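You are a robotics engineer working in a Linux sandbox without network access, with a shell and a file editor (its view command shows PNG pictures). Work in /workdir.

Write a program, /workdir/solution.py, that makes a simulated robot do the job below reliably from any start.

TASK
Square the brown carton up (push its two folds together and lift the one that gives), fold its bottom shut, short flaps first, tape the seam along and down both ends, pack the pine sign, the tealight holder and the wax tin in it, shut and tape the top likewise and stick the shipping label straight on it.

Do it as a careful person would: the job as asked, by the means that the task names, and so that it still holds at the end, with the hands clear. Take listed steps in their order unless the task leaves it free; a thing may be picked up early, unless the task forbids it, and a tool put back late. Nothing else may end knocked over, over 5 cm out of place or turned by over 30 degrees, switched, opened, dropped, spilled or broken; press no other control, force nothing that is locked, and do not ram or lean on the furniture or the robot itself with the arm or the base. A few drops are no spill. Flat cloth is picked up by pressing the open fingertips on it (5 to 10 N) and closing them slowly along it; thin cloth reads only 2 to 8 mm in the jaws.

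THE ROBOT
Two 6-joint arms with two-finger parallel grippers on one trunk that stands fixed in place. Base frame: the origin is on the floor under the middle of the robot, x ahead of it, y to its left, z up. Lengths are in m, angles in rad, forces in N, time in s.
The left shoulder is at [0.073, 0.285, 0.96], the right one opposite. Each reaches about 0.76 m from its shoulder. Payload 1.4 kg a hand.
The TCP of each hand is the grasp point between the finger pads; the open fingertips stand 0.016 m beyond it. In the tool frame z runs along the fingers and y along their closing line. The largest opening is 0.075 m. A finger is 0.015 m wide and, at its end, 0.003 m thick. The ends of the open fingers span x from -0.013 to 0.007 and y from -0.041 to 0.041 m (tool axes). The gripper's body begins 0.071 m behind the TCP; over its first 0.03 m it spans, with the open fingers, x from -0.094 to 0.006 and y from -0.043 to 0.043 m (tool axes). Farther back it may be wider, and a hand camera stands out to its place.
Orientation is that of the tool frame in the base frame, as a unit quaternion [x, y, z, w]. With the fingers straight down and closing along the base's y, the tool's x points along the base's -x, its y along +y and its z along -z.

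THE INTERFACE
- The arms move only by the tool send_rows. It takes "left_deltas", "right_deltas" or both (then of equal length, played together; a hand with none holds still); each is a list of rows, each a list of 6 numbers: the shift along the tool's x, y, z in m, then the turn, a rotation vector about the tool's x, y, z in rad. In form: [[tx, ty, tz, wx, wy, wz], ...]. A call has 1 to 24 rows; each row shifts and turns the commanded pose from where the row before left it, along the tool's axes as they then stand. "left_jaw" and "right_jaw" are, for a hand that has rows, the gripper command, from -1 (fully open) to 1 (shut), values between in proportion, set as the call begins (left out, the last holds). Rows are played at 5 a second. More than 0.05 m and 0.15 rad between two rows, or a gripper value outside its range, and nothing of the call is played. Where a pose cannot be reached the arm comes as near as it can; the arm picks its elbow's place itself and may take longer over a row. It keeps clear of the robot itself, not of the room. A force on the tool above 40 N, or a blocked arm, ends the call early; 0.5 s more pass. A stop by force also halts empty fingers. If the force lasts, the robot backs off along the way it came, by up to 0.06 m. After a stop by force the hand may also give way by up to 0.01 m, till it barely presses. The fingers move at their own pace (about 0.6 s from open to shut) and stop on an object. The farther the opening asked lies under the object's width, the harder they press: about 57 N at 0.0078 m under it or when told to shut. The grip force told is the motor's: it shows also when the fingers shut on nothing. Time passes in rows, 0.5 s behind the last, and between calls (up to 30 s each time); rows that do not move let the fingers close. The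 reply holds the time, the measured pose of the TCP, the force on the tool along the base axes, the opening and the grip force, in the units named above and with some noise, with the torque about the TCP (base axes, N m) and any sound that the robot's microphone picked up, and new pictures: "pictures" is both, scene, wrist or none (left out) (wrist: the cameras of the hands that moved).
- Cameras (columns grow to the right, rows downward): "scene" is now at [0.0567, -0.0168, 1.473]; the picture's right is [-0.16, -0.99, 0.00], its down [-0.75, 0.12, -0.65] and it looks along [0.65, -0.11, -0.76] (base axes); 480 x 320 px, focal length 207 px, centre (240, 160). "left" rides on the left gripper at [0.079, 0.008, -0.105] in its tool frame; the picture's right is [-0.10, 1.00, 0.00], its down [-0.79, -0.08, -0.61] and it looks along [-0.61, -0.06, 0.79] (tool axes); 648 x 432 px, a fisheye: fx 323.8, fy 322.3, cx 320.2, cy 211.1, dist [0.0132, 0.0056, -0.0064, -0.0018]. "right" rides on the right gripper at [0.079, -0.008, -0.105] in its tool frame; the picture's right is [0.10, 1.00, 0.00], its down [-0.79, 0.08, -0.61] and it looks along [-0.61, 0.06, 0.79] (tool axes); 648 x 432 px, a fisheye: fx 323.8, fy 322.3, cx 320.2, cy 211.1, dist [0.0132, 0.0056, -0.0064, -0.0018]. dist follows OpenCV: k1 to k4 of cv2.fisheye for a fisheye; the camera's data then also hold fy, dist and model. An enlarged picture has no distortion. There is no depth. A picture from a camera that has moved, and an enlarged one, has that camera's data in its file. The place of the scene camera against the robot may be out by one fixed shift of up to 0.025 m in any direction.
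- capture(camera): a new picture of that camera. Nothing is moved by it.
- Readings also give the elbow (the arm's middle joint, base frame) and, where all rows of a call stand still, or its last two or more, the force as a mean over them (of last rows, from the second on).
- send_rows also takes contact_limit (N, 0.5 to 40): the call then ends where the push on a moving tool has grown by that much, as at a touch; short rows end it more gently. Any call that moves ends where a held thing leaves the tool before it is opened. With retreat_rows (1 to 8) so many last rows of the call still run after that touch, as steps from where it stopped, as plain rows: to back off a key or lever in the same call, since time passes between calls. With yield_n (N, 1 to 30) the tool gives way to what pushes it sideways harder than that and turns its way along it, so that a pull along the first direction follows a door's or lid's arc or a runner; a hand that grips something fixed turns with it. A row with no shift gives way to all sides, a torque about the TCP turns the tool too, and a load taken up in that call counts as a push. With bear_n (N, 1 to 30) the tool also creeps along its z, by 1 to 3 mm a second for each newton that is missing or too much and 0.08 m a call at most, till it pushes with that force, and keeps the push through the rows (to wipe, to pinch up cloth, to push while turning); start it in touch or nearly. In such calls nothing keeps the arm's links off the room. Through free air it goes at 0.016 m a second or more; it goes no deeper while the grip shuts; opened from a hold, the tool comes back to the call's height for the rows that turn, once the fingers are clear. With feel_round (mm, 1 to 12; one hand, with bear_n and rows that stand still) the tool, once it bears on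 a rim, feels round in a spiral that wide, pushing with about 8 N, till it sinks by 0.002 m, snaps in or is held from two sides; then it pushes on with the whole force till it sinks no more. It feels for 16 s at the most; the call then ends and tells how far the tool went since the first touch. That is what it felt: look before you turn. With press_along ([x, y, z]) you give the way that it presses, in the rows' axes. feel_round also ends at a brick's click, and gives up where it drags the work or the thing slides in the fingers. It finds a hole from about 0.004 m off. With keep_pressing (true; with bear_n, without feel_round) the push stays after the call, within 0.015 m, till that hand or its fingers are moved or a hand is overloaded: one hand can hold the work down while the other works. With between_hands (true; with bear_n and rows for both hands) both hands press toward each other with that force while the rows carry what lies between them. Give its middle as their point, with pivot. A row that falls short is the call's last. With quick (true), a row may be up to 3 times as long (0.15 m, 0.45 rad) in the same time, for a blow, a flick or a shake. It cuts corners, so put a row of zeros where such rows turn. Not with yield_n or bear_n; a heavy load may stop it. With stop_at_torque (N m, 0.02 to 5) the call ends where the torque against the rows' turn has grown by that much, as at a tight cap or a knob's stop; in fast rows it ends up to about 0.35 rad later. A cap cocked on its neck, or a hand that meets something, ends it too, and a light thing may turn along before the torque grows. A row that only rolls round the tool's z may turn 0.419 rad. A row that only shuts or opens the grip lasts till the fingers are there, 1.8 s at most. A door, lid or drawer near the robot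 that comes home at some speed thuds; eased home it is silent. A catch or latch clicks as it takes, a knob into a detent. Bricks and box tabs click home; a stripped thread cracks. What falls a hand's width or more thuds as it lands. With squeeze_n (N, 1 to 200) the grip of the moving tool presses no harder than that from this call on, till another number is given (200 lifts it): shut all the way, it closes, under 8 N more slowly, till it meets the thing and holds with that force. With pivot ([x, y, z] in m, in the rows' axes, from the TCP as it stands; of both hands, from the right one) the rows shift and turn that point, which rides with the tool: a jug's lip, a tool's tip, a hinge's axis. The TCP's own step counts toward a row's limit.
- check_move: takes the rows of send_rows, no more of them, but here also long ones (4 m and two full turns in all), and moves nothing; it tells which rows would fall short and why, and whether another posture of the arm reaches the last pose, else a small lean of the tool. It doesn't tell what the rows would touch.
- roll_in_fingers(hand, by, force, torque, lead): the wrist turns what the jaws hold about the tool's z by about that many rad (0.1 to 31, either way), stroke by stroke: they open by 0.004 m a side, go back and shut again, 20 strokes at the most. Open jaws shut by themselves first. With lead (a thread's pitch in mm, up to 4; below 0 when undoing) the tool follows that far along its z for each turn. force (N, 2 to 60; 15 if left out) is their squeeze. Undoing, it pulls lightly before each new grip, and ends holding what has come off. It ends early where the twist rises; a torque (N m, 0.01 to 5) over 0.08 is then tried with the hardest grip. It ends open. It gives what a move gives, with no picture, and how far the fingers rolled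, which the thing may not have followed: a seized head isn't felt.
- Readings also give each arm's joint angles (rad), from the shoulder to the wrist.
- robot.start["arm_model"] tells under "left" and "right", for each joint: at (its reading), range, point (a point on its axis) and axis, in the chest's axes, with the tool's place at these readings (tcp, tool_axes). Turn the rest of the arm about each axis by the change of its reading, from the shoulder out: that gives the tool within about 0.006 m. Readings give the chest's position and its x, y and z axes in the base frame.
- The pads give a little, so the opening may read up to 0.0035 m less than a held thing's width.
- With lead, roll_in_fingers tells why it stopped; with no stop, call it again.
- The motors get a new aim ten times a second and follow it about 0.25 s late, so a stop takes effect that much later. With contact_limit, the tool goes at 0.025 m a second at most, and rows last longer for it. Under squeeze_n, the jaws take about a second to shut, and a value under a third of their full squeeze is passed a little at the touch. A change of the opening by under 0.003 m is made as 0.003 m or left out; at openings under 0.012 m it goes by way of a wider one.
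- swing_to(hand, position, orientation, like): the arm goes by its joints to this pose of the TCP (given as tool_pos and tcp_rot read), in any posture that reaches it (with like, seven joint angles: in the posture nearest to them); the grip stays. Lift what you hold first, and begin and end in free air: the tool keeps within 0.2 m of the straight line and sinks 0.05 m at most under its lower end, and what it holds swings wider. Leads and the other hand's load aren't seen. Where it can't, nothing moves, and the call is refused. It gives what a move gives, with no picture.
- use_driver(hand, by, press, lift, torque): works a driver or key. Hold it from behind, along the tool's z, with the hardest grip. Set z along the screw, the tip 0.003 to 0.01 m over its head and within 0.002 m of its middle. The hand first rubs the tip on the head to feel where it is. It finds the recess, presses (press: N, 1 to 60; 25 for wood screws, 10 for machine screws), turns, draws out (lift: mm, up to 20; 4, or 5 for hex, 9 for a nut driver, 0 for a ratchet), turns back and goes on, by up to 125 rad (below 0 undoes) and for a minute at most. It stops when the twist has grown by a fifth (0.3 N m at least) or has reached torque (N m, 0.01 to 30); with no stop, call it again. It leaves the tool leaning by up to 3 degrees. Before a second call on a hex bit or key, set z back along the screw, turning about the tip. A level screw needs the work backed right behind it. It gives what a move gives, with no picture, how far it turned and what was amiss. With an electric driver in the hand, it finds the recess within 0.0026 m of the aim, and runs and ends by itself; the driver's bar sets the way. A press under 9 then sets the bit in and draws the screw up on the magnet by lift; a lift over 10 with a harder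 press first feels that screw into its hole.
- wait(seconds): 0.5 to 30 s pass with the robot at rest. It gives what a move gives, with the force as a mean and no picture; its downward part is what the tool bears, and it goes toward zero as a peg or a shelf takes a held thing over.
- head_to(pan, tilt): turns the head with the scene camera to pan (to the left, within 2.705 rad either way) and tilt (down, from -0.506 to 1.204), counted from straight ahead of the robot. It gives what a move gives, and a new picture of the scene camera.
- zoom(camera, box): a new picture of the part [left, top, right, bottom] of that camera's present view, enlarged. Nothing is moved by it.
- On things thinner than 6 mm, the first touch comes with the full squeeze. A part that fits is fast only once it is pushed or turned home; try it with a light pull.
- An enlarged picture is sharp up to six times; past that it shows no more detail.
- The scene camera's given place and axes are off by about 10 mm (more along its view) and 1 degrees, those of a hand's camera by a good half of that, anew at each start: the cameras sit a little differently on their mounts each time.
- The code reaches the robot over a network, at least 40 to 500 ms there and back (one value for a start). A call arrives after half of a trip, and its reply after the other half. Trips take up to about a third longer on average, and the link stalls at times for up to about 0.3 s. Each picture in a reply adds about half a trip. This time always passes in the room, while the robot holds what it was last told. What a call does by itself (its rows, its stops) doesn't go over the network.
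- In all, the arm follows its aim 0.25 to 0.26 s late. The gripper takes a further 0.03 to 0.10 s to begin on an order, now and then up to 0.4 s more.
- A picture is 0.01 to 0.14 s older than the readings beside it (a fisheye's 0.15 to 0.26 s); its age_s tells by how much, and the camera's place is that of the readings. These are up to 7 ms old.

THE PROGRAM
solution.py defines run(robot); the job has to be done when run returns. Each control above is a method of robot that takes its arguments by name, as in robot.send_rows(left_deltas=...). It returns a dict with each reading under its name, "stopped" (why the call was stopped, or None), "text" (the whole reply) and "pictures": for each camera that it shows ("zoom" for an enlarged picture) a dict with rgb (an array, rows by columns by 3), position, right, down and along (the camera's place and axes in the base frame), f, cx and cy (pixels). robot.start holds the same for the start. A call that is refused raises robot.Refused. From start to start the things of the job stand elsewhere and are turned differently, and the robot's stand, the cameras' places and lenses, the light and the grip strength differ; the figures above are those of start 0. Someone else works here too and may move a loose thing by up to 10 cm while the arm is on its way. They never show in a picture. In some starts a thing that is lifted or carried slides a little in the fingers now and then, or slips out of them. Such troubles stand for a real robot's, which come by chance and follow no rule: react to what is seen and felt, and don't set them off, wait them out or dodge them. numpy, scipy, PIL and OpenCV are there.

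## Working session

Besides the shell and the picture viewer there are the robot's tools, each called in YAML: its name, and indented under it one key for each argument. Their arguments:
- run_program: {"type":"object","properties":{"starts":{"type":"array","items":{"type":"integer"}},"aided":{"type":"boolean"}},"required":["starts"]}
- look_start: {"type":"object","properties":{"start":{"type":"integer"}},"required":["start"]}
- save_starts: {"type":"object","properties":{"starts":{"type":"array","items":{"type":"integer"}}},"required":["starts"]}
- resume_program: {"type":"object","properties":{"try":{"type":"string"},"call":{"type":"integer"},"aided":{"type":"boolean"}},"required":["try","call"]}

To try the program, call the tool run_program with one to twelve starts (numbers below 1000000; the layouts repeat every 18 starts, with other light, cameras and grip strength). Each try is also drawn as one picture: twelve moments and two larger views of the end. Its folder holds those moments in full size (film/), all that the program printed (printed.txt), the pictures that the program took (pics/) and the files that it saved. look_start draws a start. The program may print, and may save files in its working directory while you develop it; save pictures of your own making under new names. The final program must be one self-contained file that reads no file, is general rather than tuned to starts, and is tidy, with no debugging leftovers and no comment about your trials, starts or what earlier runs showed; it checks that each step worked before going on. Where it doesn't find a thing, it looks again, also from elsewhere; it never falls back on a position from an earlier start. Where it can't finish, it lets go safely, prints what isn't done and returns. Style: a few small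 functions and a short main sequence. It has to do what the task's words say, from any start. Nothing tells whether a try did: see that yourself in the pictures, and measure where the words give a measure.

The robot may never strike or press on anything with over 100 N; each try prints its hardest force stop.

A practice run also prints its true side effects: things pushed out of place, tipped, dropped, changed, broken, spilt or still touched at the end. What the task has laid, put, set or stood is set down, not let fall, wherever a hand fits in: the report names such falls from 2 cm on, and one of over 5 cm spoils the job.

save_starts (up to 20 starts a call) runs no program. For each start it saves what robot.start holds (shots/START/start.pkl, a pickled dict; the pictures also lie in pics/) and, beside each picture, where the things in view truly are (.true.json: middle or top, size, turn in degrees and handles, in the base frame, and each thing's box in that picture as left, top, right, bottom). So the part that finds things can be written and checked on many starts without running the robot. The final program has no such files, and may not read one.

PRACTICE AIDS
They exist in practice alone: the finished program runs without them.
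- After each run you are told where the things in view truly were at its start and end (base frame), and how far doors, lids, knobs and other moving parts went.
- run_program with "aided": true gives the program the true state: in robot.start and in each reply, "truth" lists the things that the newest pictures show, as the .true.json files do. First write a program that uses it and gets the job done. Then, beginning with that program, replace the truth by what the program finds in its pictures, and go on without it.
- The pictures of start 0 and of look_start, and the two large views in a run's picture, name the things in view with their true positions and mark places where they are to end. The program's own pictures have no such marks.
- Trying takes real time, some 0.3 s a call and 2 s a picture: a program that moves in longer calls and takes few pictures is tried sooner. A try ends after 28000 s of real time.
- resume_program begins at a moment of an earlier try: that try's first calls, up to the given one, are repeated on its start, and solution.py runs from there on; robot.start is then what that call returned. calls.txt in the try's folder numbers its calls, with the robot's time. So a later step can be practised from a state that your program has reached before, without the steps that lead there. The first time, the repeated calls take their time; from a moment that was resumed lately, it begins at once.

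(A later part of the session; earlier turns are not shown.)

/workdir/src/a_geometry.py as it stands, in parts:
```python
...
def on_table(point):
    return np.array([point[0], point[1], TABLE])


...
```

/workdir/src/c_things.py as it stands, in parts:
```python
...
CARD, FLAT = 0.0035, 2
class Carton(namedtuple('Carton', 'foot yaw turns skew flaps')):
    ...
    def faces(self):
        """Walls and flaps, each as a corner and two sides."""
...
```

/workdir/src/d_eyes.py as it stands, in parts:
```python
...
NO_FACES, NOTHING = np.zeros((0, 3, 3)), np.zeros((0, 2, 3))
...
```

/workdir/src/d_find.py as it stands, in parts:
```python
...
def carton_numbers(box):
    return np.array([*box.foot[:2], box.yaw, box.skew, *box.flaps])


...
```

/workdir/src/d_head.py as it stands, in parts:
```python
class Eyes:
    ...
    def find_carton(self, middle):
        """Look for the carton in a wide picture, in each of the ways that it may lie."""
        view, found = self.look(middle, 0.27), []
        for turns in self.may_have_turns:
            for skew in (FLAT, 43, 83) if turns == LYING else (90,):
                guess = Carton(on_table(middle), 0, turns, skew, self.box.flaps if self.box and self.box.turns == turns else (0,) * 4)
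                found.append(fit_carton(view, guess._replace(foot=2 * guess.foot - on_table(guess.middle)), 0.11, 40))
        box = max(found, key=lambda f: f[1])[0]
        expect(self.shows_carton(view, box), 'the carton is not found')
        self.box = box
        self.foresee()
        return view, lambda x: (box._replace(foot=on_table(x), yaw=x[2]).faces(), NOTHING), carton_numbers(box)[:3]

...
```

```bash
cd /workdir && cat src/f_turn.py src/g_flaps.py src/h_tape.py; cat dev/aid.py dev/m1.py dev/b.sh dev/o.py
```

```text
# ---------------------------------------------------------------- moving and tipping the carton


def leaning(hand, box, tilt, toward, spin=0):
    """Fingers at the hand's end of the carton: tilted from level toward ahead (0) or down (90), and spun about their length."""
    inward, lean = -SIDE[hand] * box.along, cos(toward) * box.across - sin(toward) * UP
    return frame(cos(tilt) * inward + sin(tilt) * lean, lean) @ yawed(spin)


def on_end(hand, box, point, style, out=0.0, force=0.0):
    """Fingertips on the end wall, across from a point in the carton's middle plane."""
    axes, outward = leaning(hand, box, *style), SIDE[hand] * box.along
    edge = np.array([np.interp(outward @ axes[:, 0], [-0.1, 0.1], [0.005, -0.011]), 0, 0.015])
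    return Pose(point + (HALF_LENGTH + CARD + out) * outward, axes, -force * outward + min(force, 0.4) * UP, edge)


def slide(arms, eyes, foot, yaw):
    """Take the carton between the fingertips and slide it to a place."""
    def hand_at(hand, box, style, out=0.0, force=0.0, height=0.0):
        rise = {BOTTOM_UP: -0.015, UPRIGHT: 0.015}.get(box.turns, 0)
        return on_end(hand, box, box.middle + (rise + height) * UP, style, out, force)

    def hands(box, *how):
        return {hand: hand_at(hand, box, styles[hand], *how) for hand in SIDE}

    for _ in range(4):
        box = eyes.carton()
        if norm(box.foot - foot) < 0.012 and abs(box.yaw - yaw) < 4:
            return
        goal = box._replace(foot=foot, yaw=yaw)
        styles = {hand: best(lambda *style: min(0.03, arms.room(['carton'], **{hand: [hand_at(hand, b, style, 0.02) for b in (box, goal)]})),
                             (42, 50), (70, 50, 85, 35), (0, 180)) for hand in SIDE}
        box = approach(arms, eyes.carton, lambda box: hands(box, 0.03, 0, 0.01), opening=0)
        arms.move(step=0.008, **in_step(hands(box, -0.002), hands(box, 0, 4)))
        way = [box._replace(foot=box.foot + k * (foot - box.foot), yaw=box.yaw + k * (yaw - box.yaw)) for k in (0.33, 0.67, 1)]
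        arms.move(step=0.015, rest=1, **in_step(*(hands(b, 0, 4) for b in way)))
        arms.move(step=0.01, **in_step(hands(goal), hands(goal, 0.035, 0, 0.015)))
        eyes.foresee(foot=foot, yaw=yaw)
    raise Trouble('the carton does not stay where it is slid to')


TIP_GRIPS = {LYING: (0, 0, 0.04), BOTTOM_UP: (-0.04, 0, 0), LYING_TAPED: (-0.024, 0, 0.04)}


def tip(arms, eyes, foot):
    """Lift the carton by its ends and give it a quarter turn: the open right hand turns it, the left is the pivot."""
    def hand_at(hand, box, style, angle, lift=0.0, out=0.0, force=0.0):
        after = box._replace(turns=box.turns + 1, foot=foot, yaw=0)
        k, rolled = angle / 90, turn(LEFT, angle)
        now = box._replace(foot=box.foot + k * (foot - box.foot), yaw=(1 - k) * box.yaw)
        height = (after.middle[2] - TABLE) * sin(angle) + (box.middle[2] - TABLE) * cos(angle) + lift
        style = (style[0], style[1] + angle, style[2]) if hand == 'right' else style
        return on_end(hand, now, now.foot + height * UP + now.axes @ rolled @ TIP_GRIPS[box.turns], style, out, force)

    def hands(box, *how):
        return {hand: hand_at(hand, box, styles[hand], *how) for hand in SIDE}

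    def room(hand, box, style):
        way = [hand_at(hand, box, style, *how) for how in ((0, 0, 0.025), (0, 0), (45, 0.02), (90, 0), (90, 0, 0.025))]
        return min(0.02, arms.room(['carton'], opening, **{hand: way}))

    box, opening = eyes.carton(), {'left': 0, 'right': 0.056}
    styles = dict(left=best(lambda *s: room('left', box, s), (16, 20), (30, 45, 15, 60, 80), (0, 180, 90, -90)),
                  right=best(lambda *s: room('right', box, s), (18, 22), (30, 20, 10, 0, 40, 50), (180, 0)))
    box = approach(arms, eyes.carton, lambda box: hands(box, 0, 0.01, 0.03), opening=opening)
    arms.move(step=0.008, rest=1, **hands(box, 0, 0, 0.012))
    for hand in SIDE:
        arms.trim(hand, box.across, UP)
    arms.move(step=0.006, rest=1, **in_step(hands(box, 0, 0, -0.004), hands(box, 0, 0, 0, 12)))
    arms.move(step=0.012, **in_step(*(hands(box, angle, 0.022, 0, 12) for angle in range(0, 91, 15))))
    arms.move(step=0.005, rest=1, **hands(box, 90, -0.004, 0, 12))
    arms.move(step=0.008, **in_step(hands(box, 90), hands(box, 90, 0.005, 0.03)))
    eyes.foresee(foot=foot, yaw=0, turns=box.turns + 1, flaps=(0, 0, 0, 0))


def turn_to(arms, eyes, turns):
    for _ in range(6):
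        if eyes.carton().turns == turns:
            return
        slide(arms, eyes, eyes.site, 0)
        tip(arms, eyes, eyes.site)
    raise Trouble('the carton does not turn over')


def choose_site(arms, box):
    """Where the carton is to stand: in easy reach, clear of the leaflet, and with room for the right hand."""
    def merit(x, y):
        black, red, leaflet = np.min([board_gaps(arms, Carton(on_table([x, y]), yaw, UPRIGHT, 90, [0] * 4)) for yaw in (0, TAPING_YAW)], 0)
        return min(black, 0.02) + 2 * min(leaflet, 0.03) + 0.1 * min(red, 0.15) - 0.2 * abs(y - 0.03) - 0.1 * abs(x - 0.38)

    nearest = max(0.32, box.corners()[:, 0].min() + 0.085)
    return on_table(best(merit, nearest + np.arange(0, 0.07, 0.01), np.arange(-0.08, 0.12, 0.01)))


# ---------------------------------------------------------------- the flaps

TAPING_YAW = -27


def on_flap(box, flap, angle, reach, out=0.0):
    """A point on a flap's outer face with the flap folded in by angle, the way to its free edge, and its normal."""
    inward = (box.across, -box.across, -box.along, box.along)[flap]
    hinge = (LONG_HINGE * UP - HALF_WIDTH * inward) if flap in (NEAR, FAR) else (SHORT_HINGE * UP - HALF_LENGTH * inward)
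    edgeward, normal = cos(angle) * UP + sin(angle) * inward, sin(angle) * UP - cos(angle) * inward
    return box.middle + hinge - CARD / 2 * inward + reach * edgeward + (0.002 + out) * normal, edgeward, normal


def fold_short_flaps(arms, eyes):
    """Bend both short flaps right down into the carton, so that they stay down when let go."""
    def finger(hand, box, angle, force=0.0, out=0.0):
        point, _, normal = on_flap(box, LEFT_END if hand == 'left' else RIGHT_END, angle, np.interp(angle, [90, 150], [0.055, 0.045]), out)
        axes = leaning(hand, box, np.interp(angle, [0, 90, 135, 150, 180], [40, 50, 58, 64, 89]), np.interp(angle, [0, 120], [70, 82]))
        return Pose(point + 0.005 * box.across, axes, -force * normal, np.array([np.interp(angle, [0, 90], [0, 0.005]), 0, 0.016]))

    def hands(box, *how):
        return {hand: finger(hand, box, *how) for hand in SIDE}

    for _ in range(3):
        box = eyes.carton()
        if min(box.flaps[LEFT_END], box.flaps[RIGHT_END]) > 88:
            return
        start = max(0, min(box.flaps[LEFT_END], box.flaps[RIGHT_END], 70) - 10)
        box = approach(arms, eyes.carton, lambda box: hands(box, start, 0, 0.03), opening=0)
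        arms.move(step=0.01, **in_step(*(hands(box, a, min(3, a / 15)) for a in np.linspace(start, 150, 11))))
        for hand in SIDE:
            arms.move(step=0.01, rest=2, **{hand: [finger(hand, box, a, 4) for a in (165, 178)]})
            arms.move(step=0.012, **{hand: [finger(hand, box, a, 3) for a in (165, 150)]})
        arms.move(step=0.015, **in_step(*(hands(box, a) for a in (135, 120, 105, 90, 75)), hands(box, 45, 0, 0.035)))
        eyes.foresee(flaps=(0, 0, 97, 97))
    raise Trouble('the short flaps do not stay down')


def on_seam(hand, box, along, across, force=0.0, height=0.0, toward=90):
    point = box.top + along * box.along + across * box.across + height * UP
    return Pose(point, leaning(hand, box, 45, toward), -force * UP, np.array([0.003, 0, 0.016]))


def fold_long_flaps(arms, eyes):
    """Fold the near flap while the right hand steadies the carton by the far one, then that; the right hand keeps both shut."""
    def finger(hand, box, angle, force=0.0, out=0.0, reach=0.062, height=0.0):
        point, _, normal = on_flap(box, NEAR if hand == 'left' else FAR, angle, reach, out + 0.004 * cos(angle) ** 2)
        along, toward = (np.interp(angle, [30, 75], [0, 0.02]), 45 + angle / 4) if hand == 'left' else (-0.04, 85)
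        return Pose(point + along * box.along + height * UP, leaning(hand, box, 42, toward), -force * normal, np.array([0, 0, 0.016]))

    def pinch(box, angle, force=ZERO):
        point = on_flap(box, FAR, angle, 0.058, -0.002)[0] - 0.045 * box.along
        return Pose(point, turn(box.along, -angle) @ leaning('right', box, 42, 90), force, ZERO)

    def fold(hand, flap, stages):
        for angle, force in stages:
            steady = dict(right=pinch(box, 25, -4 * UP - force * cos(angle) * box.across)) if hand == 'left' else {}
            arms.move(step=0.008, rest=1, **{hand: finger(hand, box, angle, force)}, **steady)
            arms.trim(hand, on_flap(box, flap, angle, 0)[1])

    box = approach(arms, eyes.carton, lambda box: dict(left=finger('left', box, 0, 0, 0.025, height=0.04), right=pinch(box, box.flaps[FAR]).back(0.055)),
                   opening={'left': 0, 'right': 0.05})
    arms.move(step=0.012, rest=1, left=finger('left', box, 0, 0, 0.02), right=pinch(box, box.flaps[FAR]))
    arms.grip(right=0)
    expect(0.0005 < arms.gap('right') < 0.008, 'the far flap is not between the fingers')
    arms.move(step=0.008, right=[pinch(box, angle, -5 * UP) for angle in (15, 30, 45)])
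    arms.move(step=0.008, rest=1, left=finger('left', box, 0), right=pinch(box, 25, -4 * UP))
    arms.trim('left', UP, box.along)
    fold('left', NEAR, ((15, 5), (30, 8), (45, 7), (60, 6), (75, 5), (90, 8)))
    arms.move(step=0.01, right=[pinch(box, 55, -2 * UP), pinch(box, 40)])
    arms.move(rest=2, opening=0.045, right=pinch(box, 35))
    arms.move(step=0.015, right=pinch(box, 30).back(0.06))
    arms.move(step=0.015, opening=0, right=[finger('right', box, 25, 0, 0.02, 0.085), finger('right', box, 25, 0, 0.012)])
    fold('right', FAR, ((45, 2), (60, 3), (75, 4), (90, 8)))
    arms.move(step=0.008, rest=1, left=on_seam('left', box, 0.025, -0.018, 10, toward=68), right=on_seam('right', box, -0.04, 0.012, 10))
    arms.move(step=0.008, rest=2, opening=0.04, right=on_seam('right', box, -0.06, 0, 12))
    arms.move(step=0.008, right=on_seam('right', box, -0.075, 0, 16))
    arms.withdraw('left', by=0.08)
    eyes.foresee(flaps=(90, 90, 90, 90))
    expect(min(eyes.carton().flaps[:2]) > 80, 'the long flaps are not shut')


# ---------------------------------------------------------------- the tape gun

CARRY_HOLD = handle_hold(1, 75, 0.215)
WORK_HOLD = handle_hold(-1, 75, 0.195)


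def pick_gun(arms, eyes, hold):
    arms.arm['left'].take()
    gun = approach(arms, eyes.gun, lambda gun: dict(left=hold.pose(gun).back(0.07)), opening=0.06)
    arms.move(step=0.015, rest=1, left=hold.pose(gun))
    arms.grip(left=0)
    expect(0.012 < arms.gap('left') < 0.035, 'the handle is not between the fingers')
    arms.arm['left'].take(*hold.load())
    arms.things.pop('gun')
    arms.move(step=0.012, left=hold.pose(gun).moved(0.03 * UP))
    return gun


def put_gun(arms, eyes, hold, gun):
    arms.travel(left=hold.pose(gun).moved(0.03 * UP))
    arms.move(step=0.006, rest=1, left=hold.pose(gun).moved(-0.004 * UP))
    arms.arm['left'].take()
    arms.move(left=hold.pose(gun))
    arms.grip(left=0.06)
    arms.move(step=0.02, left=hold.pose(gun).back(0.08))
    eyes.foresee_gun(gun)


def gun_stand(arms):
    """Where the gun waits between jobs: across the free end of its board, so that both holds reach it."""
    board, feeder = arms.things['black board'], arms.things['feeder']

    def lying(yaw, ahead, aside):
        return lying_gun([*(board.middle + board.axes @ [ahead, aside, 0])[:2], yaw])

    def room(*place):
        gun = lying(*place)
        poses = [hold.pose(gun).back(by) for hold in (CARRY_HOLD, WORK_HOLD) for by in (0, 0.08)]
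        body = gun.roller + GUN_BALLS[:, :3] @ gun.axes.T
        return min(0.022, arms.room(['gun', 'black board'], 0.06, left=poses), (feeder.gap(body) - GUN_BALLS[:, 3]).min() - 0.004)

    return lying(*best(room, (-80, -90, -70, -100), (-0.085, -0.065, -0.045), (0.04, 0.01, -0.02)))


def roller_at(box, hold, along, height, lean, push=0.0, press=0.0):
    """The gun upright in the seam's plane, its handle leaning toward the left end."""
    nose, way = -cos(lean) * UP - sin(lean) * box.along, cos(lean) * box.along - sin(lean) * UP
    gun = Gun(box.top + along * box.along + height * UP, np.column_stack([nose, -way, np.cross(way, nose)]))
    return hold.pose(gun, push * box.along - press * UP)


def sight_gun(arms, eyes, hold):
    """Measure how the gun really sits in the hand."""
    tcp, axes = arms.reading('left')
    gun = eyes.held_gun(hold.gun(tcp, axes))
    hold = Hold(axes.T @ (gun.roller - tcp), axes.T @ gun.axes)
    arms.arm['left'].take(*hold.load())
    return hold


def tack(arms, box, hold):
    """A short strip across the middle of the seam keeps the flaps shut while the right hand makes way."""
    arms.move(step=0.012, rest=2, left=roller_at(box, hold, 0, 0.028, 25))
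    arms.trim('left')
    arms.move(step=0.005, rest=1, left=[roller_at(box, hold, 0, 0.008, 25), roller_at(box, hold, 0, ROLLER, 25, 0, 6)])
    arms.move(step=0.01, rest=1, left=roller_at(box, hold, 0.06, ROLLER, 25, 0, 6))
    arms.move(step=0.012, left=[roller_at(box, hold, s, z, 25) for s, z in ((0.06, ROLLER), (0.06, 0.08), (0.08, 0.12))])


def steady(box, force=0.0, height=0.0):
    """The right fingertips on the far flap, the hand leaning out of the gun's way."""
    outward = box.axes @ [sin(40), -cos(40), 0]
    axes = frame(-sin(55) * outward - cos(55) * UP, UP)
    return Pose(box.top - 0.04 * box.along + 0.055 * box.across + height * UP, axes, -force * UP, np.array([-0.011, 0, 0.015]))


def run_strip(arms, box, hold):
    """One strip up the right end, along the seam and down the left end, cut off on the blade."""
    end, tail = HALF_LENGTH + CARD, 0.058

    def at(*how):
        return roller_at(box, hold, *how)

    arms.move(step=0.025, rest=1, left=[at(-0.145, 0.05, 8), at(-0.145, -tail, 6)])
    arms.trim('left')
    arms.move(step=0.005, rest=2, left=[at(-end - ROLLER, -tail, 6), at(-end - ROLLER, -tail, 6, 3)])
    arms.move(step=0.007, left=[at(-end - ROLLER * cos(a), ROLLER * sin(a), 8 + a / 8, 3 * cos(a), 5 * sin(a)) for a in (0, 30, 60, 90)])
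    for along, lean in ((-0.04, 30), (0.03, 40), (0.09, 50)):
        arms.move(step=0.01, left=at(along, ROLLER, lean, 0, 6))
        arms.trim('left', box.across)
    arms.trim('left', box.along)
    arms.move(step=0.005, left=[at(end + ROLLER * sin(a), ROLLER * cos(a), 50 + a / 7, 2 * cos(a), 4 * cos(a) + 2 * sin(a)) for a in (0, 30, 60, 90)])
    arms.move(step=0.006, rest=1, left=[at(end + ROLLER, -0.015, 63, 0, 2), at(end + ROLLER, -0.03, 63, -3, 2)])
    arms.trim('left', UP, box.across)
    arms.move(step=0.006, rest=1, left=at(end + ROLLER, -tail, 63, -3, 2))
    arms.move(step=0.008, left=at(end + ROLLER, -tail, 28, -3))
    arms.move(step=0.012, left=[at(0.16, -0.03, 25), at(0.17, 0.06, 20)])


def tape_seam(arms, eyes, stand):
    pick_gun(arms, eyes, WORK_HOLD)
    arms.move(left=arms.aim('left').moved(0.08 * UP))
    box = eyes.carton()
    arms.travel(left=roller_at(box, WORK_HOLD, 0.03, 0.05, 25))
    hold = sight_gun(arms, eyes, WORK_HOLD)
    tack(arms, box, hold)
    arms.withdraw('right')
    box = eyes.carton()
    expect(min(box.flaps[:2]) > 80, 'the tack does not hold')
    arms.travel(right=steady(box, 0, 0.03), opening=0)
    arms.move(step=0.008, rest=1, right=[steady(box), steady(box, 14)])
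    arms.move(rest=2, left=roller_at(box, hold, -0.06, 0.05, 15))
    hold = sight_gun(arms, eyes, hold)
    run_strip(arms, box, hold)
    arms.withdraw('right')
    put_gun(arms, eyes, hold, stand)


# ======== development only: truth-backed eyes, logging ========
import pickle, os
np.set_printoptions(precision=3, suppress=True, linewidth=160)
def carton_fit(th):
    def model(x):
        K=Rot.from_rotvec(x[3:6]).as_matrix(); H,L,W=K.T; a=x[6]; d=-np.cos(a)*L+np.sin(a)*W; n=np.sin(a)*L+np.cos(a)*W; o=x[:3]
        side={'front':(o-0.075*d-0.00175*W,L,0.051),'back':(o+0.075*d+0.00175*W,-L,0.051),'left':(o+0.105*L+0.00175*n,d,0.047),'right':(o-0.105*L-0.00175*n,-d,0.047)}
        r=[]
        for k,(p,ax,h) in side.items():
            t=th.get('brown carton %s wall'%k)
            if t: r+=[*(p-t['centre']),*(0.1*(H+t['axis'])),0.1*(a-np.radians(180-t['now'] if k=='back' else t['now']))]
            for e,sg in (('bottom',1),('top',-1)):
                t=th.get('brown carton %s %s flap'%(k,e))
                if t: r+=[*(p-sg*h*H-t['pivot']),*(0.1*(sg*ax-t['axis']))]
        return r+[1e-5*(a-np.pi/2)]*7
    top=None
    for b in (0,1.57,-1.57,3.0):
        s=least_squares(model,[0.4,0,0.82,0,b,0,1.4])
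        if top is None or s.cost<top.cost: top=s
        if top.cost<2e-5: break
    x=top.x
    return x[:3],Rot.from_rotvec(x[3:6]).as_matrix(),np.degrees(x[6])
def true_carton(th,old):
    o,K,a=carton_fit(th); yaw=yaw_of(K[:,1])-90; H=yawed(yaw).T@K[:,0]
    pitch=np.degrees(np.arctan2(-H[2],H[0])); turns=int(round(pitch/90))%4
    foot=on_table(o+(0.075*cos(a)*K[:,1] if turns==0 else 0))
    names={1:('front bottom','back bottom','left bottom','right bottom'),3:('back top','front top','left top','right top')}.get(turns)
    flaps=tuple(th.get('brown carton %s flap'%n,{'now':old.flaps[i]})['now'] for i,n in enumerate(names)) if names else (0,0,0,0)
    box=Carton(foot,yaw,turns,a,flaps)
    return box,(wrap(pitch,90),np.degrees(np.arcsin(K[2,1])),o[2]-box.middle[2])
def true_gun(t,G0):
    c=np.array(t['centre']); d=np.array(t['handles'][0])-c
    def f(w):
        G=Rot.from_rotvec(w).as_matrix()@G0; n=G[:,0]
        return [*((G@[-0.0935,-0.017,0]-d)/0.0005),(np.degrees(np.arccos(np.clip(G[2,2],-1,1)))-t['tilt'])/0.3,*(0.02*w),wrap(yaw_of(n)-t['yaw'])/0.5]
    G=yawed(t['yaw']) if t['tilt']<3 else Rot.from_rotvec(least_squares(f,np.zeros(3)).x).as_matrix()@G0
    return Gun(c+G@[0.1415,-0.0505,0],G)
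def true_block(t):
    lo,hi=t['foot_top_z']; return Block(np.array([*t['centre'][:2],(lo+hi)/2]),yawed(t['yaw']),np.array([*t['size'][:2],hi-lo])/2)
LAST={}
def overlay(v,name,*shapes):
    im=(v.picture['rgb']*(0.65+0.35*v.open)[...,None]).astype(np.uint8)
    for s in shapes:
        for u in v.project(Sketch(s,v.eye,0.005).points): cv2.circle(im,tuple(int(k) for k in np.round(u)),0,(0,255,255),-1)
    cv2.putText(im,'%d %s'%(CALLS[0],name),(4,14),0,0.5,(255,255,0),1); cv2.imwrite('o_%04d.jpg'%CALLS[0],im[...,::-1])
def show_box(b): return '%d (%.3f %.3f) y%.0f a%.0f%s'%(b.turns,*b.foot[:2],b.yaw,b.skew,np.round(b.flaps).astype(int) if b.turns%2 else '')
class DevEyes(Eyes):
    said=None
    def look(s,*a,**k):
        s.view=v=Eyes.look(s,*a,**k); import sys; pic=dict(v.picture); pic['rgb']=cv2.imencode('.png',pic['rgb'])[1]
        with open('data.pkl','ab') as f:
            pickle.dump(dict(tag=sys._getframe(1).f_code.co_name,call=CALLS[0],pic=pic,truth=LAST.get('truth'),mount=s.mount.copy(),box=s.box and tuple(s.box),hidden=s.hidden(k.get('with_load',True)),
                whole=None if s.whole.picture is getattr(s,'kept',None) else s.whole.picture,pose={h:s.arms.reading(h) for h in SIDE},things={k:tuple(t) for k,t in s.things.items()}),f)
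        s.kept=s.whole.picture; return v
    def th(s): return {t['name']:t for t in LAST.get('truth') or []}
    def shows_carton(s,view,box):
        ok=Eyes.shows_carton(s,view,box); q=view.quality((box.faces(),NOTHING),'card'); overlay(view,show_box(box)+' q%.2f %.2f %.2f'%q,(box.faces(),NOTHING)); text='BOX '+show_box(box); th=s.th()
        if sum('wall' in n or 'flap' in n for n in th)>=4:
            t,off=true_carton(th,box); e=1000*(box.foot-t.foot)[:2]
            if t.turns!=box.turns or np.abs(e).max()>6 or abs(t.yaw-box.yaw)>2.5 or abs(t.skew-box.skew)>2.5 or np.abs(np.subtract(t.flaps,box.flaps)).max()>6: text+=' TRUE '+show_box(t)
            if max(abs(off[0]),abs(off[1]))>2.5: text+=' OFF %.0f %.0f'%off[:2]
        else: text+=' ?'
        if not ok or q[1]<0.13: text+=' Q %.2f %.2f %.2f'%q
        if not ok or s.said is None or s.said.turns!=box.turns or norm(s.said.foot-box.foot)>0.004 or np.abs(carton_numbers(s.said)-carton_numbers(box)).max()>2.5 or 'TRUE' in text: log(s.arms,text)
        s.said=box; return ok
    def fingertip_offset(s):
        o=Eyes.fingertip_offset(s); overlay(s.view,'tips'); log(s.arms,'tips %s'%np.round(1000*o[:2])); return o
    def gun(s):
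        try: g=Eyes.gun(s)
        except Trouble: overlay(s.view,'no gun'); raise
        overlay(s.view,'gun q%.2f %.2f %.2f'%s.view.quality(gun_shape(g),'red'),gun_shape(g)); t=s.th().get('red tape gun')
        if t and norm(g.roller-true_gun(t,g.axes).roller)>0.007: log(s.arms,'gun err %s tilt %s'%(np.round(1000*(g.roller-true_gun(t,g.axes).roller)),t['tilt']))
        return g
    def held_gun(s,guess):
        try: g=Eyes.held_gun(s,guess)
        except Trouble: overlay(s.view,'no held gun',gun_shape(guess)); raise
        overlay(s.view,'held q%.2f %.2f %.2f'%s.view.quality(gun_shape(g),'red'),gun_shape(g)); t=s.th().get('red tape gun')
        log(s.arms,'held gun off %s %s true %s'%(np.round(1000*(g.roller-guess.roller)),np.degrees(Rot.from_matrix(g.axes@guess.axes.T).as_rotvec()).round(),np.round(1000*(true_gun(t,g.axes).roller-guess.roller)) if t else '?'))
        return g
def log(arms,text): print('%4.0f #%d %s'%(arms.reply['time'],CALLS[0],text))
CALLS=[0]
class Counted:
    def __init__(s,r): s._r=r; s.start=r.start; s.Refused=r.Refused
    def __getattr__(s,n):
        def call(**k):
            CALLS[0]+=1; r=getattr(s._r,n)(**k); LAST['truth']=r.get('truth')
            extra=[l for l in r.get('text','').split('\n') if l and not l.startswith(('time','left','right','chest','head','stops so far','stopped in','picture','zoom','truth'))]
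            extra+=[l.replace('out of reach, approached as far as the arm can:','') for l in r.get('text','').split('\n') if 'out of reach' in l]
            if extra and n=='send_rows': print('     #%d'%CALLS[0],' | '.join(extra)[:150])
            return r
        return call
def traced(name):
    f=globals()[name]
    def g(arms,*a,**k):
        log(arms,'> '+name); return f(arms,*a,**k)
    g.__name__=name; globals()[name]=g
for n in 'lay_out loosen push_folds press_over slide tip fold_short_flaps fold_long_flaps pick_gun put_gun tape_seam tack run_strip'.split(): traced(n)
TRACE=set(); SHOW='wrist'; FORCES=False; SPLIT=0
def fmt(v): return '('+' '.join('%d'%round(k) for k in v)+')'
_move=Arms.move
def move(s,*a,**k):
    import sys; fr=sys._getframe(1); name=fr.f_code.co_name
    n=min([len(k[h]) if isinstance(k[h],list) else 1 for h in SIDE if h in k])
    if name in TRACE and SPLIT and n>SPLIT:
        for i in range(0,n,SPLIT): traced_move(s,name,*a,**{**k,'rest':k.get('rest',0) if i+SPLIT>=n else 0,**{h:k[h][i:i+SPLIT] for h in SIDE if h in k}})
    else: traced_move(s,name,*a,**k)
def traced_move(s,name,*a,**k):
    _move(s,*a,**k)
    if name in TRACE:
        hands=[h for h in SIDE if h in k]; text=' '.join('%s%s%s'%(h[0].upper(),fmt(1000*s.lag(h)),'F'+fmt(s.reply[h+'_force']) if FORCES else '') for h in hands); th={}
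        for h in (hands if SHOW=='wrist' else ['zoom'] if SHOW=='zoom' else []):
            if h=='zoom': v=EYE[0].look(np.mean([s.aim(h).point for h in hands],0),0.16); im=v.picture['rgb'].copy()
            else: r=s.robot.capture(camera=h); im=cv2.resize(r['pictures'][h]['rgb'][80:293,160:480],(480,320),interpolation=cv2.INTER_CUBIC)
            th.update({t['name']:t for t in LAST['truth'] or []})
            cv2.putText(im,'%d %s %s'%(CALLS[0],name,h),(4,14),0,0.5,(255,255,0),1); cv2.imwrite('o_%04d.jpg'%CALLS[0],im[...,::-1])
        if sum('wall' in n or 'flap' in n for n in th)>=2:
            t,off=true_carton(th,EYE[0].box); text+=' T '+show_box(t)+(' OFF %.0f %.0f %.3f'%off if max(abs(off[0]),abs(off[1]),500*abs(off[2]))>2.5 else '')
        log(s,' .%s %s'%(name[:5],text))
Arms.move=move; EYE=[]
_row=Arm.row
def row(s,aim):
    q,m=joints(s.name,[aim])
    if m[0]<-0.03 and CALLS[0]!=getattr(s,'warned',None): s.warned=CALLS[0]; print('     #%d REACH'%CALLS[0],s.name,aim.point,q[0].round(1),m.round(2))
    return _row(s,aim)
Arm.row=row

def save(name):
    e=EYE[0]; a=e.arms
    st=dict(e={k:(tuple(v) if isinstance(v,tuple) else v) for k,v in e.__dict__.items() if k in('mount','box','site','table_edge','lying_gun','may_have_turns')},whole=e.whole.picture,
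        things={k:tuple(t) for k,t in a.things.items()},arm={h:{k:(tuple(v) if k=='aim' else v) for k,v in a.arm[h].__dict__.items()} for h in SIDE},calls=CALLS[0],time=a.reply['time'],
        more={k:tuple(v) for k,v in MORE.items()})
    pickle.dump(st,open('s_%s.pkl'%name,'wb')); log(a,'saved '+name)
MORE={}
def restore(name,run):
    import glob; p=np.array(EYE[0].arms.reading('left')[0])
    st=min((pickle.load(open(f,'rb')) for f in glob.glob('/workdir/runs/%s_*/s_%s.pkl'%(run,name))),key=lambda st:abs(st.get('time',0)-EYE[0].arms.reply['time'])+norm(st['arm']['left']['aim'][0]-p)); e=EYE[0]; a=e.arms; e.__dict__.update(st['e']); e.box=Carton(*e.box); e.lying_gun=Gun(*e.lying_gun); e.whole=View(st['whole'],e.mount)
    a.things.update({k:Block(*t) for k,t in st['things'].items()}); CALLS[0]=st['calls']; MORE.update({k:Gun(*v) for k,v in st['more'].items()})
    for h in SIDE: a.arm[h].__dict__.update(st['arm'][h]); a.arm[h].aim=Pose(*a.arm[h].aim)
def run(robot):
    import traceback
    robot=Counted(robot); arms=Arms(robot)
    EYE.append(EYES(robot,arms))
    try: main(arms,EYE[0])
    except Trouble as e: log(arms,'TROUBLE %s'%e)
    except Exception: print(traceback.format_exc()[-700:])
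    robot.head_to(pan=2.5,tilt=-0.4)
EYES=DevEyes
TRACE={'push'}; SHOW='zoom'; FORCES=True
def main(arms,eyes):
    arms.park(); eyes.survey(); eyes.site=choose_site(arms,eyes.box); MORE['home']=eyes.gun(); MORE['stand']=stand=gun_stand(arms)
    print('site',eyes.site[:2],'stand',stand.roller[:2],round(yaw_of(stand.axes[:,0])),'edge %.3f'%eyes.table_edge,'flat',flat_place(arms,eyes,eyes.box).foot[:2])
    pick_gun(arms,eyes,CARRY_HOLD); put_gun(arms,eyes,CARRY_HOLD,stand); arms.park('left'); eyes.gun(); save('a')
    square_up(arms,eyes); save('b')
    turn_to(arms,eyes,BOTTOM_UP); save('c')
cd /workdir; cat src/[a-c]*.py $(ls src/d_*.py 2>/dev/null) src/[e-y]*.py dev/aid.py dev/$1.py > solution.py; python3 -m py_compile solution.py
import sys,glob,cv2,numpy as np,os
# o.py run-prefix|last start lo hi [cols scale]
a=sys.argv[1:]; runs=sorted(glob.glob('/workdir/runs/*_start%s'%a[0]),key=lambda r:int(os.path.basename(r).split('_')[0])); r=runs[-1]
fs=[f for f in sorted(glob.glob(r+'/o_*.jpg')) if int(a[1])<=int(f[-8:-4])<=int(a[2])]; cols=int(a[3]) if len(a)>3 else 4; sc=float(a[4]) if len(a)>4 else 0.75
ims=[cv2.resize(cv2.imread(f),None,fx=sc,fy=sc,interpolation=cv2.INTER_AREA) for f in fs]; ims+=[ims[0]*0]*(-len(ims)%cols)
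cv2.imwrite('/workdir/pics/a.png',np.vstack([np.hstack(ims[i:i+cols]) for i in range(0,len(ims),cols)])); print(r,len(fs))
```

```bash
cd /workdir && python3 - <<'E'
p='src/d_head.py'; s=open(p).read()
s=s.replace("return view, lambda x: (box._replace(foot=on_table(x), yaw=x[2]).faces(), NOTHING), carton_numbers(box)[:3]","return view, lambda x: (box._replace(foot=on_table(x), yaw=x[2], skew=FLAT).faces(), NOTHING), carton_numbers(box)[:3]")
open(p,'w').write(s)
E
sh dev/b.sh m1; cat dev/v2.py | head -40; timeout 500 python3 dev/v2.py 2>&1 | tail -22
```

```text
exec(open('/workdir/dev/vt.py').read())
M=pickle.load(open('dev/mounts.pkl','rb')); ims=[]
for r,m in M.items():
    D=load(r); th,S=truth_shapes(D); t0=time.process_time()
    class R:
        def head_to(s,**k): return dict(pictures=dict(scene=D[0]['pic']))
        def zoom(s,camera,box): 
            u=(box[0]+box[2])/2; return dict(pictures=dict(zoom=D[2 if u<200 else 3 if u>320 else 1]['pic']))
    class A:
        things={}
        def body(s,h): return np.zeros((0,4))
    e=Eyes(R(),A())
    try:
        po=plate_offset(e.overview()); e.mount[0]-=po; sights=e.take_stock(); t1=time.process_time()
        e.mount=calibrate(sights+[(e.whole,plate_shape,ZERO)],e.mount); t2=time.process_time(); e.take_stock(); g=e.gun()
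    except Trouble as x: print(r,x); continue
    T=e.things; err=lambda a,b:np.round(1000*(np.array(a)[:2]-np.array(b)[:2]),1)
    print(r[-7:],'po %.3f'%po,'dm',np.round(1000*(e.mount-m)),'box',err(e.box.foot,S[0][2]),round(e.box.yaw-S[0][2][2],1),round(e.box.skew,1),'black',err(T['black board'].middle,S[2][2]),'red',err(T['red board'].middle,S[3][2]) if len(S)>3 else '','edge %.3f'%(e.table_edge-e.box.foot[0]),'t %.1f %.1f'%(t1-t0,t2-t1))
    ims+=[draw(e.whole,*[(box_faces(b),NOTHING) for b in T.values()],plate_shape(0),np.array([[e.table_edge,y,TABLE] for y in np.arange(-.3,.3,.02)]),scale=1)]
sheet(ims[:9],3)
_start0 po -0.016 dm [-0. -9.  4.  1.  3. -1.] box [-4.5 -7. ] -0.8 5.6 black [ 0.5 -7.1] red [ -0.9 -10.1] edge -0.132 t 2.2 0.2
start11 po 0.001 dm [ 1. 11. -1.  6.  2.  2.] box [-2.4 16.3] 0.1 2.0 black [-0.7 16.5] red [-2.9 17.9] edge -0.152 t 2.1 0.2
start14 po 0.013 dm [ 2.  5.  0. -3.  2.  0.] box [-0.  3.] 0.1 2.0 black [6.2 2.7] red [ 7.1 -1.9] edge -0.136 t 2.0 0.2
start17 po 0.002 dm [ -0. -16.  -1.  -2.  -0.   8.] box [ -0.1 -15.2] 0.7 2.0 black [ 10.8 -15.8] red [  3.5 -14.9] edge -0.143 t 1.8 0.2
_start3 po -0.010 dm [-2. -1. -1.  0. -4. -2.] box [ 1.1 -1.6] 0.3 2.0 black [ 2.6 -1.6] red [ 0.1 -2.6] edge -0.148 t 1.8 0.2
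_start4 po -0.005 dm [ 2. -4.  4.  1.  3. -2.] box [-0.  -5.3] -0.1 2.0 black [ 1.7 -4.4] red [-0.8 -6. ] edge -0.204 t 2.0 0.2
```

run_program:
  starts: [1,14,4]
  aided: true

```text
start 1: the program ran to its end; ended at 94 s after 53 calls; force stops 0; side effects: none; picture: runs/073_start1/film.png
truly, at the start (base frame, m): pine sign middle [0.591, -0.479, 0.764], turned -143.0 degrees; brown carton inside top [0.385, 0.045, 0.818], turned -90.0 degrees; tealight holder middle [0.481, -0.409, 0.775], turned -149.0 degrees; wax tin middle [0.562, -0.354, 0.769], turned -145.0 degrees; shipping label middle [0.505, 0.407, 0.83], turned -90.0 degrees; brown carton left bottom flap middle [0.345, 0.075, 0.748], turned to 0.0 degrees (shut 90.0, open 0.0); brown carton front bottom flap middle [0.341, 0.045, 0.742], turned to 0.0 degrees (shut 90.0, open 0.0); brown carton left wall middle [0.43, 0.075, 0.748], turned to 2.0 degrees (shut 90.0, open 0.0); red tape gun middle [0.434, 0.267, 0.784], turned 0.0 degrees; brown carton left top flap middle [0.515, 0.075, 0.748], turned to 0.0 degrees (shut 90.0, open 0.0); brown carton back bottom flap middle [0.341, -0.105, 0.751], turned to 0.0 degrees (shut 90.0, open 0.0); brown carton front top flap middle [0.519, 0.045, 0.742], turned to 0.0 degrees (shut 90.0, open 0.0); brown carton back wall middle [0.43, -0.105, 0.751], turned to 178.0 degrees (shut 90.0, open 0.0); brown carton right bottom flap middle [0.345, -0.135, 0.744], turned to -0.0 degrees (shut 90.0, open 0.0); black work board middle [0.44, 0.335, 0.747], turned -90.0 degrees; brown carton right wall middle [0.43, -0.135, 0.744], turned to 2.0 degrees (shut 90.0, open 0.0)
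truly, at the end (base frame, m): pine sign middle [0.591, -0.479, 0.764], turned -143.0 degrees; brown carton inside top [0.389, 0.047, 0.819], turned -91.0 degrees; tealight holder middle [0.481, -0.409, 0.775], turned -149.0 degrees; wax tin middle [0.562, -0.354, 0.769], turned -145.0 degrees; shipping label middle [0.505, 0.407, 0.83], turned -90.0 degrees; brown carton left bottom flap middle [0.35, 0.078, 0.748], turned to 0.4 degrees (shut 90.0, open 0.0); brown carton front bottom flap middle [0.345, 0.048, 0.742], turned to -0.1 degrees (shut 90.0, open 0.0); brown carton right wall middle [0.429, -0.134, 0.744], turned to 2.0 degrees (shut 90.0, open 0.0); brown carton right bottom flap middle [0.344, -0.132, 0.744], turned to 0.0 degrees (shut 90.0, open 0.0); brown carton back wall middle [0.43, -0.104, 0.751], turned to 178.0 degrees (shut 90.0, open 0.0); brown carton back bottom flap middle [0.341, -0.101, 0.751], turned to 0.1 degrees (shut 90.0, open 0.0); brown carton left wall middle [0.434, 0.076, 0.748], turned to 2.0 degrees (shut 90.0, open 0.0); brown carton back top flap middle [0.519, -0.106, 0.751], turned to 0.1 degrees (shut 90.0, open 0.0); red tape gun middle [0.339, 0.34, 0.784], turned -80.0 degrees; brown carton left top flap middle [0.519, 0.074, 0.748], turned to 0.0 degrees (shut 90.0, open 0.0); brown carton front top flap middle [0.522, 0.044, 0.742], turned to 0.0 degrees (shut 90.0, open 0.0)
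truly, parts that move: brown carton left bottom flap turns from 90 (shut) to 0 (open) degrees: 0 at the start, 0 to 0.4 on the way, 0.4 at the end; brown carton front bottom flap turns from 90 (shut) to 0 (open) degrees: 0 at the start, -0.1 to 0 on the way, -0.1 at the end; brown carton left wall turns from 90 (shut) to 0 (open) degrees: 2 at the start, 2 to 2 on the way, 2 at the end; brown carton left top flap turns from 90 (shut) to 0 (open) degrees: 0 at the start, 0 to 0 on the way, 0 at the end; brown carton back bottom flap turns from 90 (shut) to 0 (open) degrees: 0 at the start, 0 to 0.1 on the way, 0.1 at the end; brown carton front top flap turns from 90 (shut) to 0 (open) degrees: 0 at the start, 0 to 0 on the way, 0 at the end; brown carton back wall turns from 90 (shut) to 0 (open) degrees: 178 at the start, 178 to 178 on the way, 178 at the end; brown carton right bottom flap turns from 90 (shut) to 0 (open) degrees: -0 at the start, -0 to -0 on the way, 0 at the end
   6 #8 BOX 0 (0.423 0.033) y-0 a2 ?
  19 #13 tips [2. 5.]
  27 #19 BOX 0 (0.428 0.044) y-0 a2 ?
site [0.387 0.03 ] stand [0.315 0.197] -80 edge 0.246 flat [0.406 0.03 ]
  27 #20 > pick_gun
  40 #26 > put_gun
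  58 #34 saved a
  58 #35 > lay_out
  58 #35 > loosen
  78 #46 BOX 0 (0.435 0.044) y-2 a2
  91 #52 TROUBLE the folds did not start

start 14: the program ran to its end; ended at 115 s after 60 calls; force stops 0; side effects: none; picture: runs/073_start14/film.png
truly, at the start (base frame, m): pine sign middle [0.267, -0.421, 0.764], turned 57.0 degrees; brown carton inside top [0.285, -0.005, 0.818], turned -90.0 degrees; tealight holder middle [0.394, -0.45, 0.775], turned 51.0 degrees; wax tin middle [0.337, -0.53, 0.769], turned 55.0 degrees; shipping label middle [0.405, 0.357, 0.83], turned -90.0 degrees; brown carton left bottom flap middle [0.245, 0.025, 0.748], turned to 0.0 degrees (shut 90.0, open 0.0); brown carton left wall middle [0.33, 0.025, 0.748], turned to 2.0 degrees (shut 90.0, open 0.0); brown carton front bottom flap middle [0.241, -0.005, 0.742], turned to 0.0 degrees (shut 90.0, open 0.0); brown carton left top flap middle [0.415, 0.025, 0.748], turned to 0.0 degrees (shut 90.0, open 0.0); brown carton front top flap middle [0.419, -0.005, 0.742], turned to 0.0 degrees (shut 90.0, open 0.0); brown carton right bottom flap middle [0.245, -0.185, 0.744], turned to -0.0 degrees (shut 90.0, open 0.0); brown carton back bottom flap middle [0.241, -0.155, 0.751], turned to 0.0 degrees (shut 90.0, open 0.0); red tape gun middle [0.333, 0.217, 0.784], turned 0.0 degrees; brown carton back wall middle [0.33, -0.155, 0.751], turned to 178.0 degrees (shut 90.0, open 0.0); red work board middle [0.324, -0.462, 0.747], turned 55.0 degrees; brown carton back top flap middle [0.419, -0.155, 0.751], turned to 0.0 degrees (shut 90.0, open 0.0)
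truly, at the end (base frame, m): pine sign middle [0.267, -0.421, 0.764], turned 57.0 degrees; brown carton inside top [0.249, 0.007, 0.818], turned -79.0 degrees; tealight holder middle [0.394, -0.45, 0.775], turned 51.0 degrees; wax tin middle [0.337, -0.53, 0.769], turned 55.0 degrees; shipping label middle [0.405, 0.357, 0.83], turned -90.0 degrees; brown carton left top flap middle [0.37, 0.061, 0.748], turned to 0.1 degrees (shut 90.0, open 0.0); brown carton front top flap middle [0.38, 0.032, 0.742], turned to 0.2 degrees (shut 90.0, open 0.0); brown carton right wall middle [0.327, -0.162, 0.744], turned to 2.0 degrees (shut 90.0, open 0.0); brown carton left wall middle [0.287, 0.045, 0.748], turned to 2.0 degrees (shut 90.0, open 0.0); brown carton right top flap middle [0.41, -0.145, 0.745], turned to 0.3 degrees (shut 90.0, open 0.0); brown carton back wall middle [0.321, -0.132, 0.751], turned to 178.0 degrees (shut 90.0, open 0.0); brown carton right bottom flap middle [0.244, -0.178, 0.745], turned to 0.5 degrees (shut 90.0, open 0.0); brown carton back top flap middle [0.408, -0.115, 0.751], turned to 0.1 degrees (shut 90.0, open 0.0); brown carton back bottom flap middle [0.234, -0.149, 0.751], turned to -0.1 degrees (shut 90.0, open 0.0); red work board middle [0.324, -0.462, 0.747], turned 55.0 degrees; brown carton left bottom flap middle [0.203, 0.028, 0.748], turned to -0.0 degrees (shut 90.0, open 0.0)
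truly, parts that move: brown carton left bottom flap turns from 90 (shut) to 0 (open) degrees: 0 at the start, 0 to 0 on the way, -0 at the end; brown carton left wall turns from 90 (shut) to 0 (open) degrees: 2 at the start, 2 to 2 on the way, 2 at the end; brown carton front bottom flap turns from 90 (shut) to 0 (open) degrees: 0 at the start, 0 to 0.4 on the way, 0.4 at the end; brown carton left top flap turns from 90 (shut) to 0 (open) degrees: 0 at the start, 0 to 0.4 on the way, 0.1 at the end; brown carton front top flap turns from 90 (shut) to 0 (open) degrees: 0 at the start, -0.1 to 0.3 on the way, 0.2 at the end; brown carton right bottom flap turns from 90 (shut) to 0 (open) degrees: -0 at the start, -0 to 0.5 on the way, 0.5 at the end; brown carton back bottom flap turns from 90 (shut) to 0 (open) degrees: 0 at the start, -0.1 to 0 on the way, -0.1 at the end; brown carton back wall turns from 90 (shut) to 0 (open) degrees: 178 at the start, 178 to 178 on the way, 178 at the end
   6 #8 BOX 0 (0.329 -0.002) y0 a2 ?
  22 #13 tips [-7. -5.]
  30 #19 BOX 0 (0.330 -0.008) y-0 a2 ?
site [ 0.35 -0.01] stand [0.259 0.146] -80 edge 0.194 flat [0.315 0.005]
  30 #20 > pick_gun
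  44 #26 > put_gun
  64 #34 saved a
  64 #35 > lay_out
  64 #35 > loosen
     #42 the left forearm leant on something, up to 6 N
  86 #46 BOX 0 (0.318 -0.010) y3 a2
  98 #53 BOX 0 (0.305 -0.013) y7 a2
 107 #57 BOX 0 (0.297 0.013) y8 a2
 112 #59 TROUBLE the folds did not start

start 4: the program ran to its end; ended at 125 s after 61 calls; force stops 0; side effects: none; picture: runs/073_start4/film.png
truly, at the start (base frame, m): pine sign middle [0.517, -0.491, 0.764], turned -33.0 degrees; brown carton inside top [0.453, -0.12, 0.818], turned -94.0 degrees; tealight holder middle [0.49, -0.618, 0.775], turned -39.0 degrees; wax tin middle [0.409, -0.562, 0.769], turned -35.0 degrees; shipping label middle [0.588, 0.34, 0.83], turned -95.0 degrees; brown carton left bottom flap middle [0.415, -0.087, 0.748], turned to 0.0 degrees (shut 90.0, open 0.0); brown carton front bottom flap middle [0.409, -0.117, 0.742], turned to 0.0 degrees (shut 90.0, open 0.0); brown carton left wall middle [0.499, -0.093, 0.748], turned to 2.0 degrees (shut 90.0, open 0.0); brown carton back bottom flap middle [0.399, -0.266, 0.751], turned to 0.0 degrees (shut 90.0, open 0.0); red work board middle [0.477, -0.548, 0.747], turned -35.0 degrees; brown carton right bottom flap middle [0.4, -0.297, 0.744], turned to -0.0 degrees (shut 90.0, open 0.0); brown carton left top flap middle [0.584, -0.099, 0.748], turned to 0.0 degrees (shut 90.0, open 0.0); brown carton back wall middle [0.487, -0.272, 0.751], turned to 178.0 degrees (shut 90.0, open 0.0); red tape gun middle [0.504, 0.207, 0.784], turned -5.0 degrees; black work board middle [0.516, 0.274, 0.747], turned -95.0 degrees
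truly, at the end (base frame, m): pine sign middle [0.517, -0.491, 0.764], turned -33.0 degrees; brown carton inside top [0.428, 0.031, 0.819], turned -101.0 degrees; tealight holder middle [0.49, -0.618, 0.775], turned -39.0 degrees; wax tin middle [0.409, -0.562, 0.769], turned -35.0 degrees; shipping label middle [0.588, 0.34, 0.83], turned -95.0 degrees; brown carton front bottom flap middle [0.385, 0.04, 0.742], turned to -0.1 degrees (shut 90.0, open 0.0); brown carton left bottom flap middle [0.395, 0.069, 0.748], turned to 0.5 degrees (shut 90.0, open 0.0); brown carton right wall middle [0.438, -0.154, 0.744], turned to 2.0 degrees (shut 90.0, open 0.0); brown carton back bottom flap middle [0.356, -0.107, 0.751], turned to 0.6 degrees (shut 90.0, open 0.0); brown carton right bottom flap middle [0.354, -0.138, 0.744], turned to -0.1 degrees (shut 90.0, open 0.0); brown carton back wall middle [0.443, -0.124, 0.751], turned to 178.0 degrees (shut 90.0, open 0.0); brown carton left wall middle [0.478, 0.052, 0.748], turned to 2.0 degrees (shut 90.0, open 0.0); brown carton back top flap middle [0.531, -0.141, 0.751], turned to 0.3 degrees (shut 90.0, open 0.0); brown carton left top flap middle [0.561, 0.036, 0.748], turned to 0.3 degrees (shut 90.0, open 0.0); brown carton front top flap middle [0.559, 0.006, 0.742], turned to 0.1 degrees (shut 90.0, open 0.0); red work board middle [0.477, -0.548, 0.747], turned -35.0 degrees
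truly, parts that move: brown carton left bottom flap turns from 90 (shut) to 0 (open) degrees: 0 at the start, 0 to 0.5 on the way, 0.5 at the end; brown carton front bottom flap turns from 90 (shut) to 0 (open) degrees: 0 at the start, -0.1 to 0.1 on the way, -0.1 at the end; brown carton left wall turns from 90 (shut) to 0 (open) degrees: 2 at the start, 2 to 2 on the way, 2 at the end; brown carton back bottom flap turns from 90 (shut) to 0 (open) degrees: 0 at the start, 0 to 0.6 on the way, 0.6 at the end; brown carton right bottom flap turns from 90 (shut) to 0 (open) degrees: -0 at the start, -0.1 to -0 on the way, -0.1 at the end; brown carton left top flap turns from 90 (shut) to 0 (open) degrees: 0 at the start, 0 to 0.3 on the way, 0.3 at the end; brown carton back wall turns from 90 (shut) to 0 (open) degrees: 178 at the start, 178 to 178 on the way, 178 at the end; brown carton back top flap turns from 90 (shut) to 0 (open) degrees: 0 at the start, 0 to 0.3 on the way, 0.3 at the end
   6 #8 BOX 0 (0.491 -0.127) y-4 a2 ?
     #9 REACH left [ 0.44  -0.162  0.84 ] [-0.8  0.8  1.9 -0.7 -0.2 -2.1] [-0.03]
     #11 REACH left [ 0.44  -0.162  0.84 ] [-0.8  0.8  1.9 -0.7 -0.2 -2.1] [-0.03]
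  23 #13 tips [5. 1.]
  32 #19 BOX 0 (0.499 -0.125) y-4 a2 ?
site [ 0.44 -0.01] stand [0.4   0.203] -80 edge 0.298 flat [ 0.448 -0.01 ]
  32 #20 > pick_gun
  48 #26 > put_gun
  69 #34 saved a
  69 #35 > lay_out
  88 #44 BOX 0 (0.454 -0.007) y-2 a2
  88 #44 > loosen
 106 #54 BOX 0 (0.459 -0.009) y-3 a2
 116 #58 BOX 0 (0.468 0.022) y-12 a6 TRUE 0 (0.472 0.023) y-11 a2
 121 #60 TROUBLE the folds did not start
```

```bash
cd /workdir && python3 dev/o.py 1 35 60 4 0.75; grep -n "def loosen" -A32 dev/*.py | head -120
```

```text
/workdir/runs/073_start1 5
```

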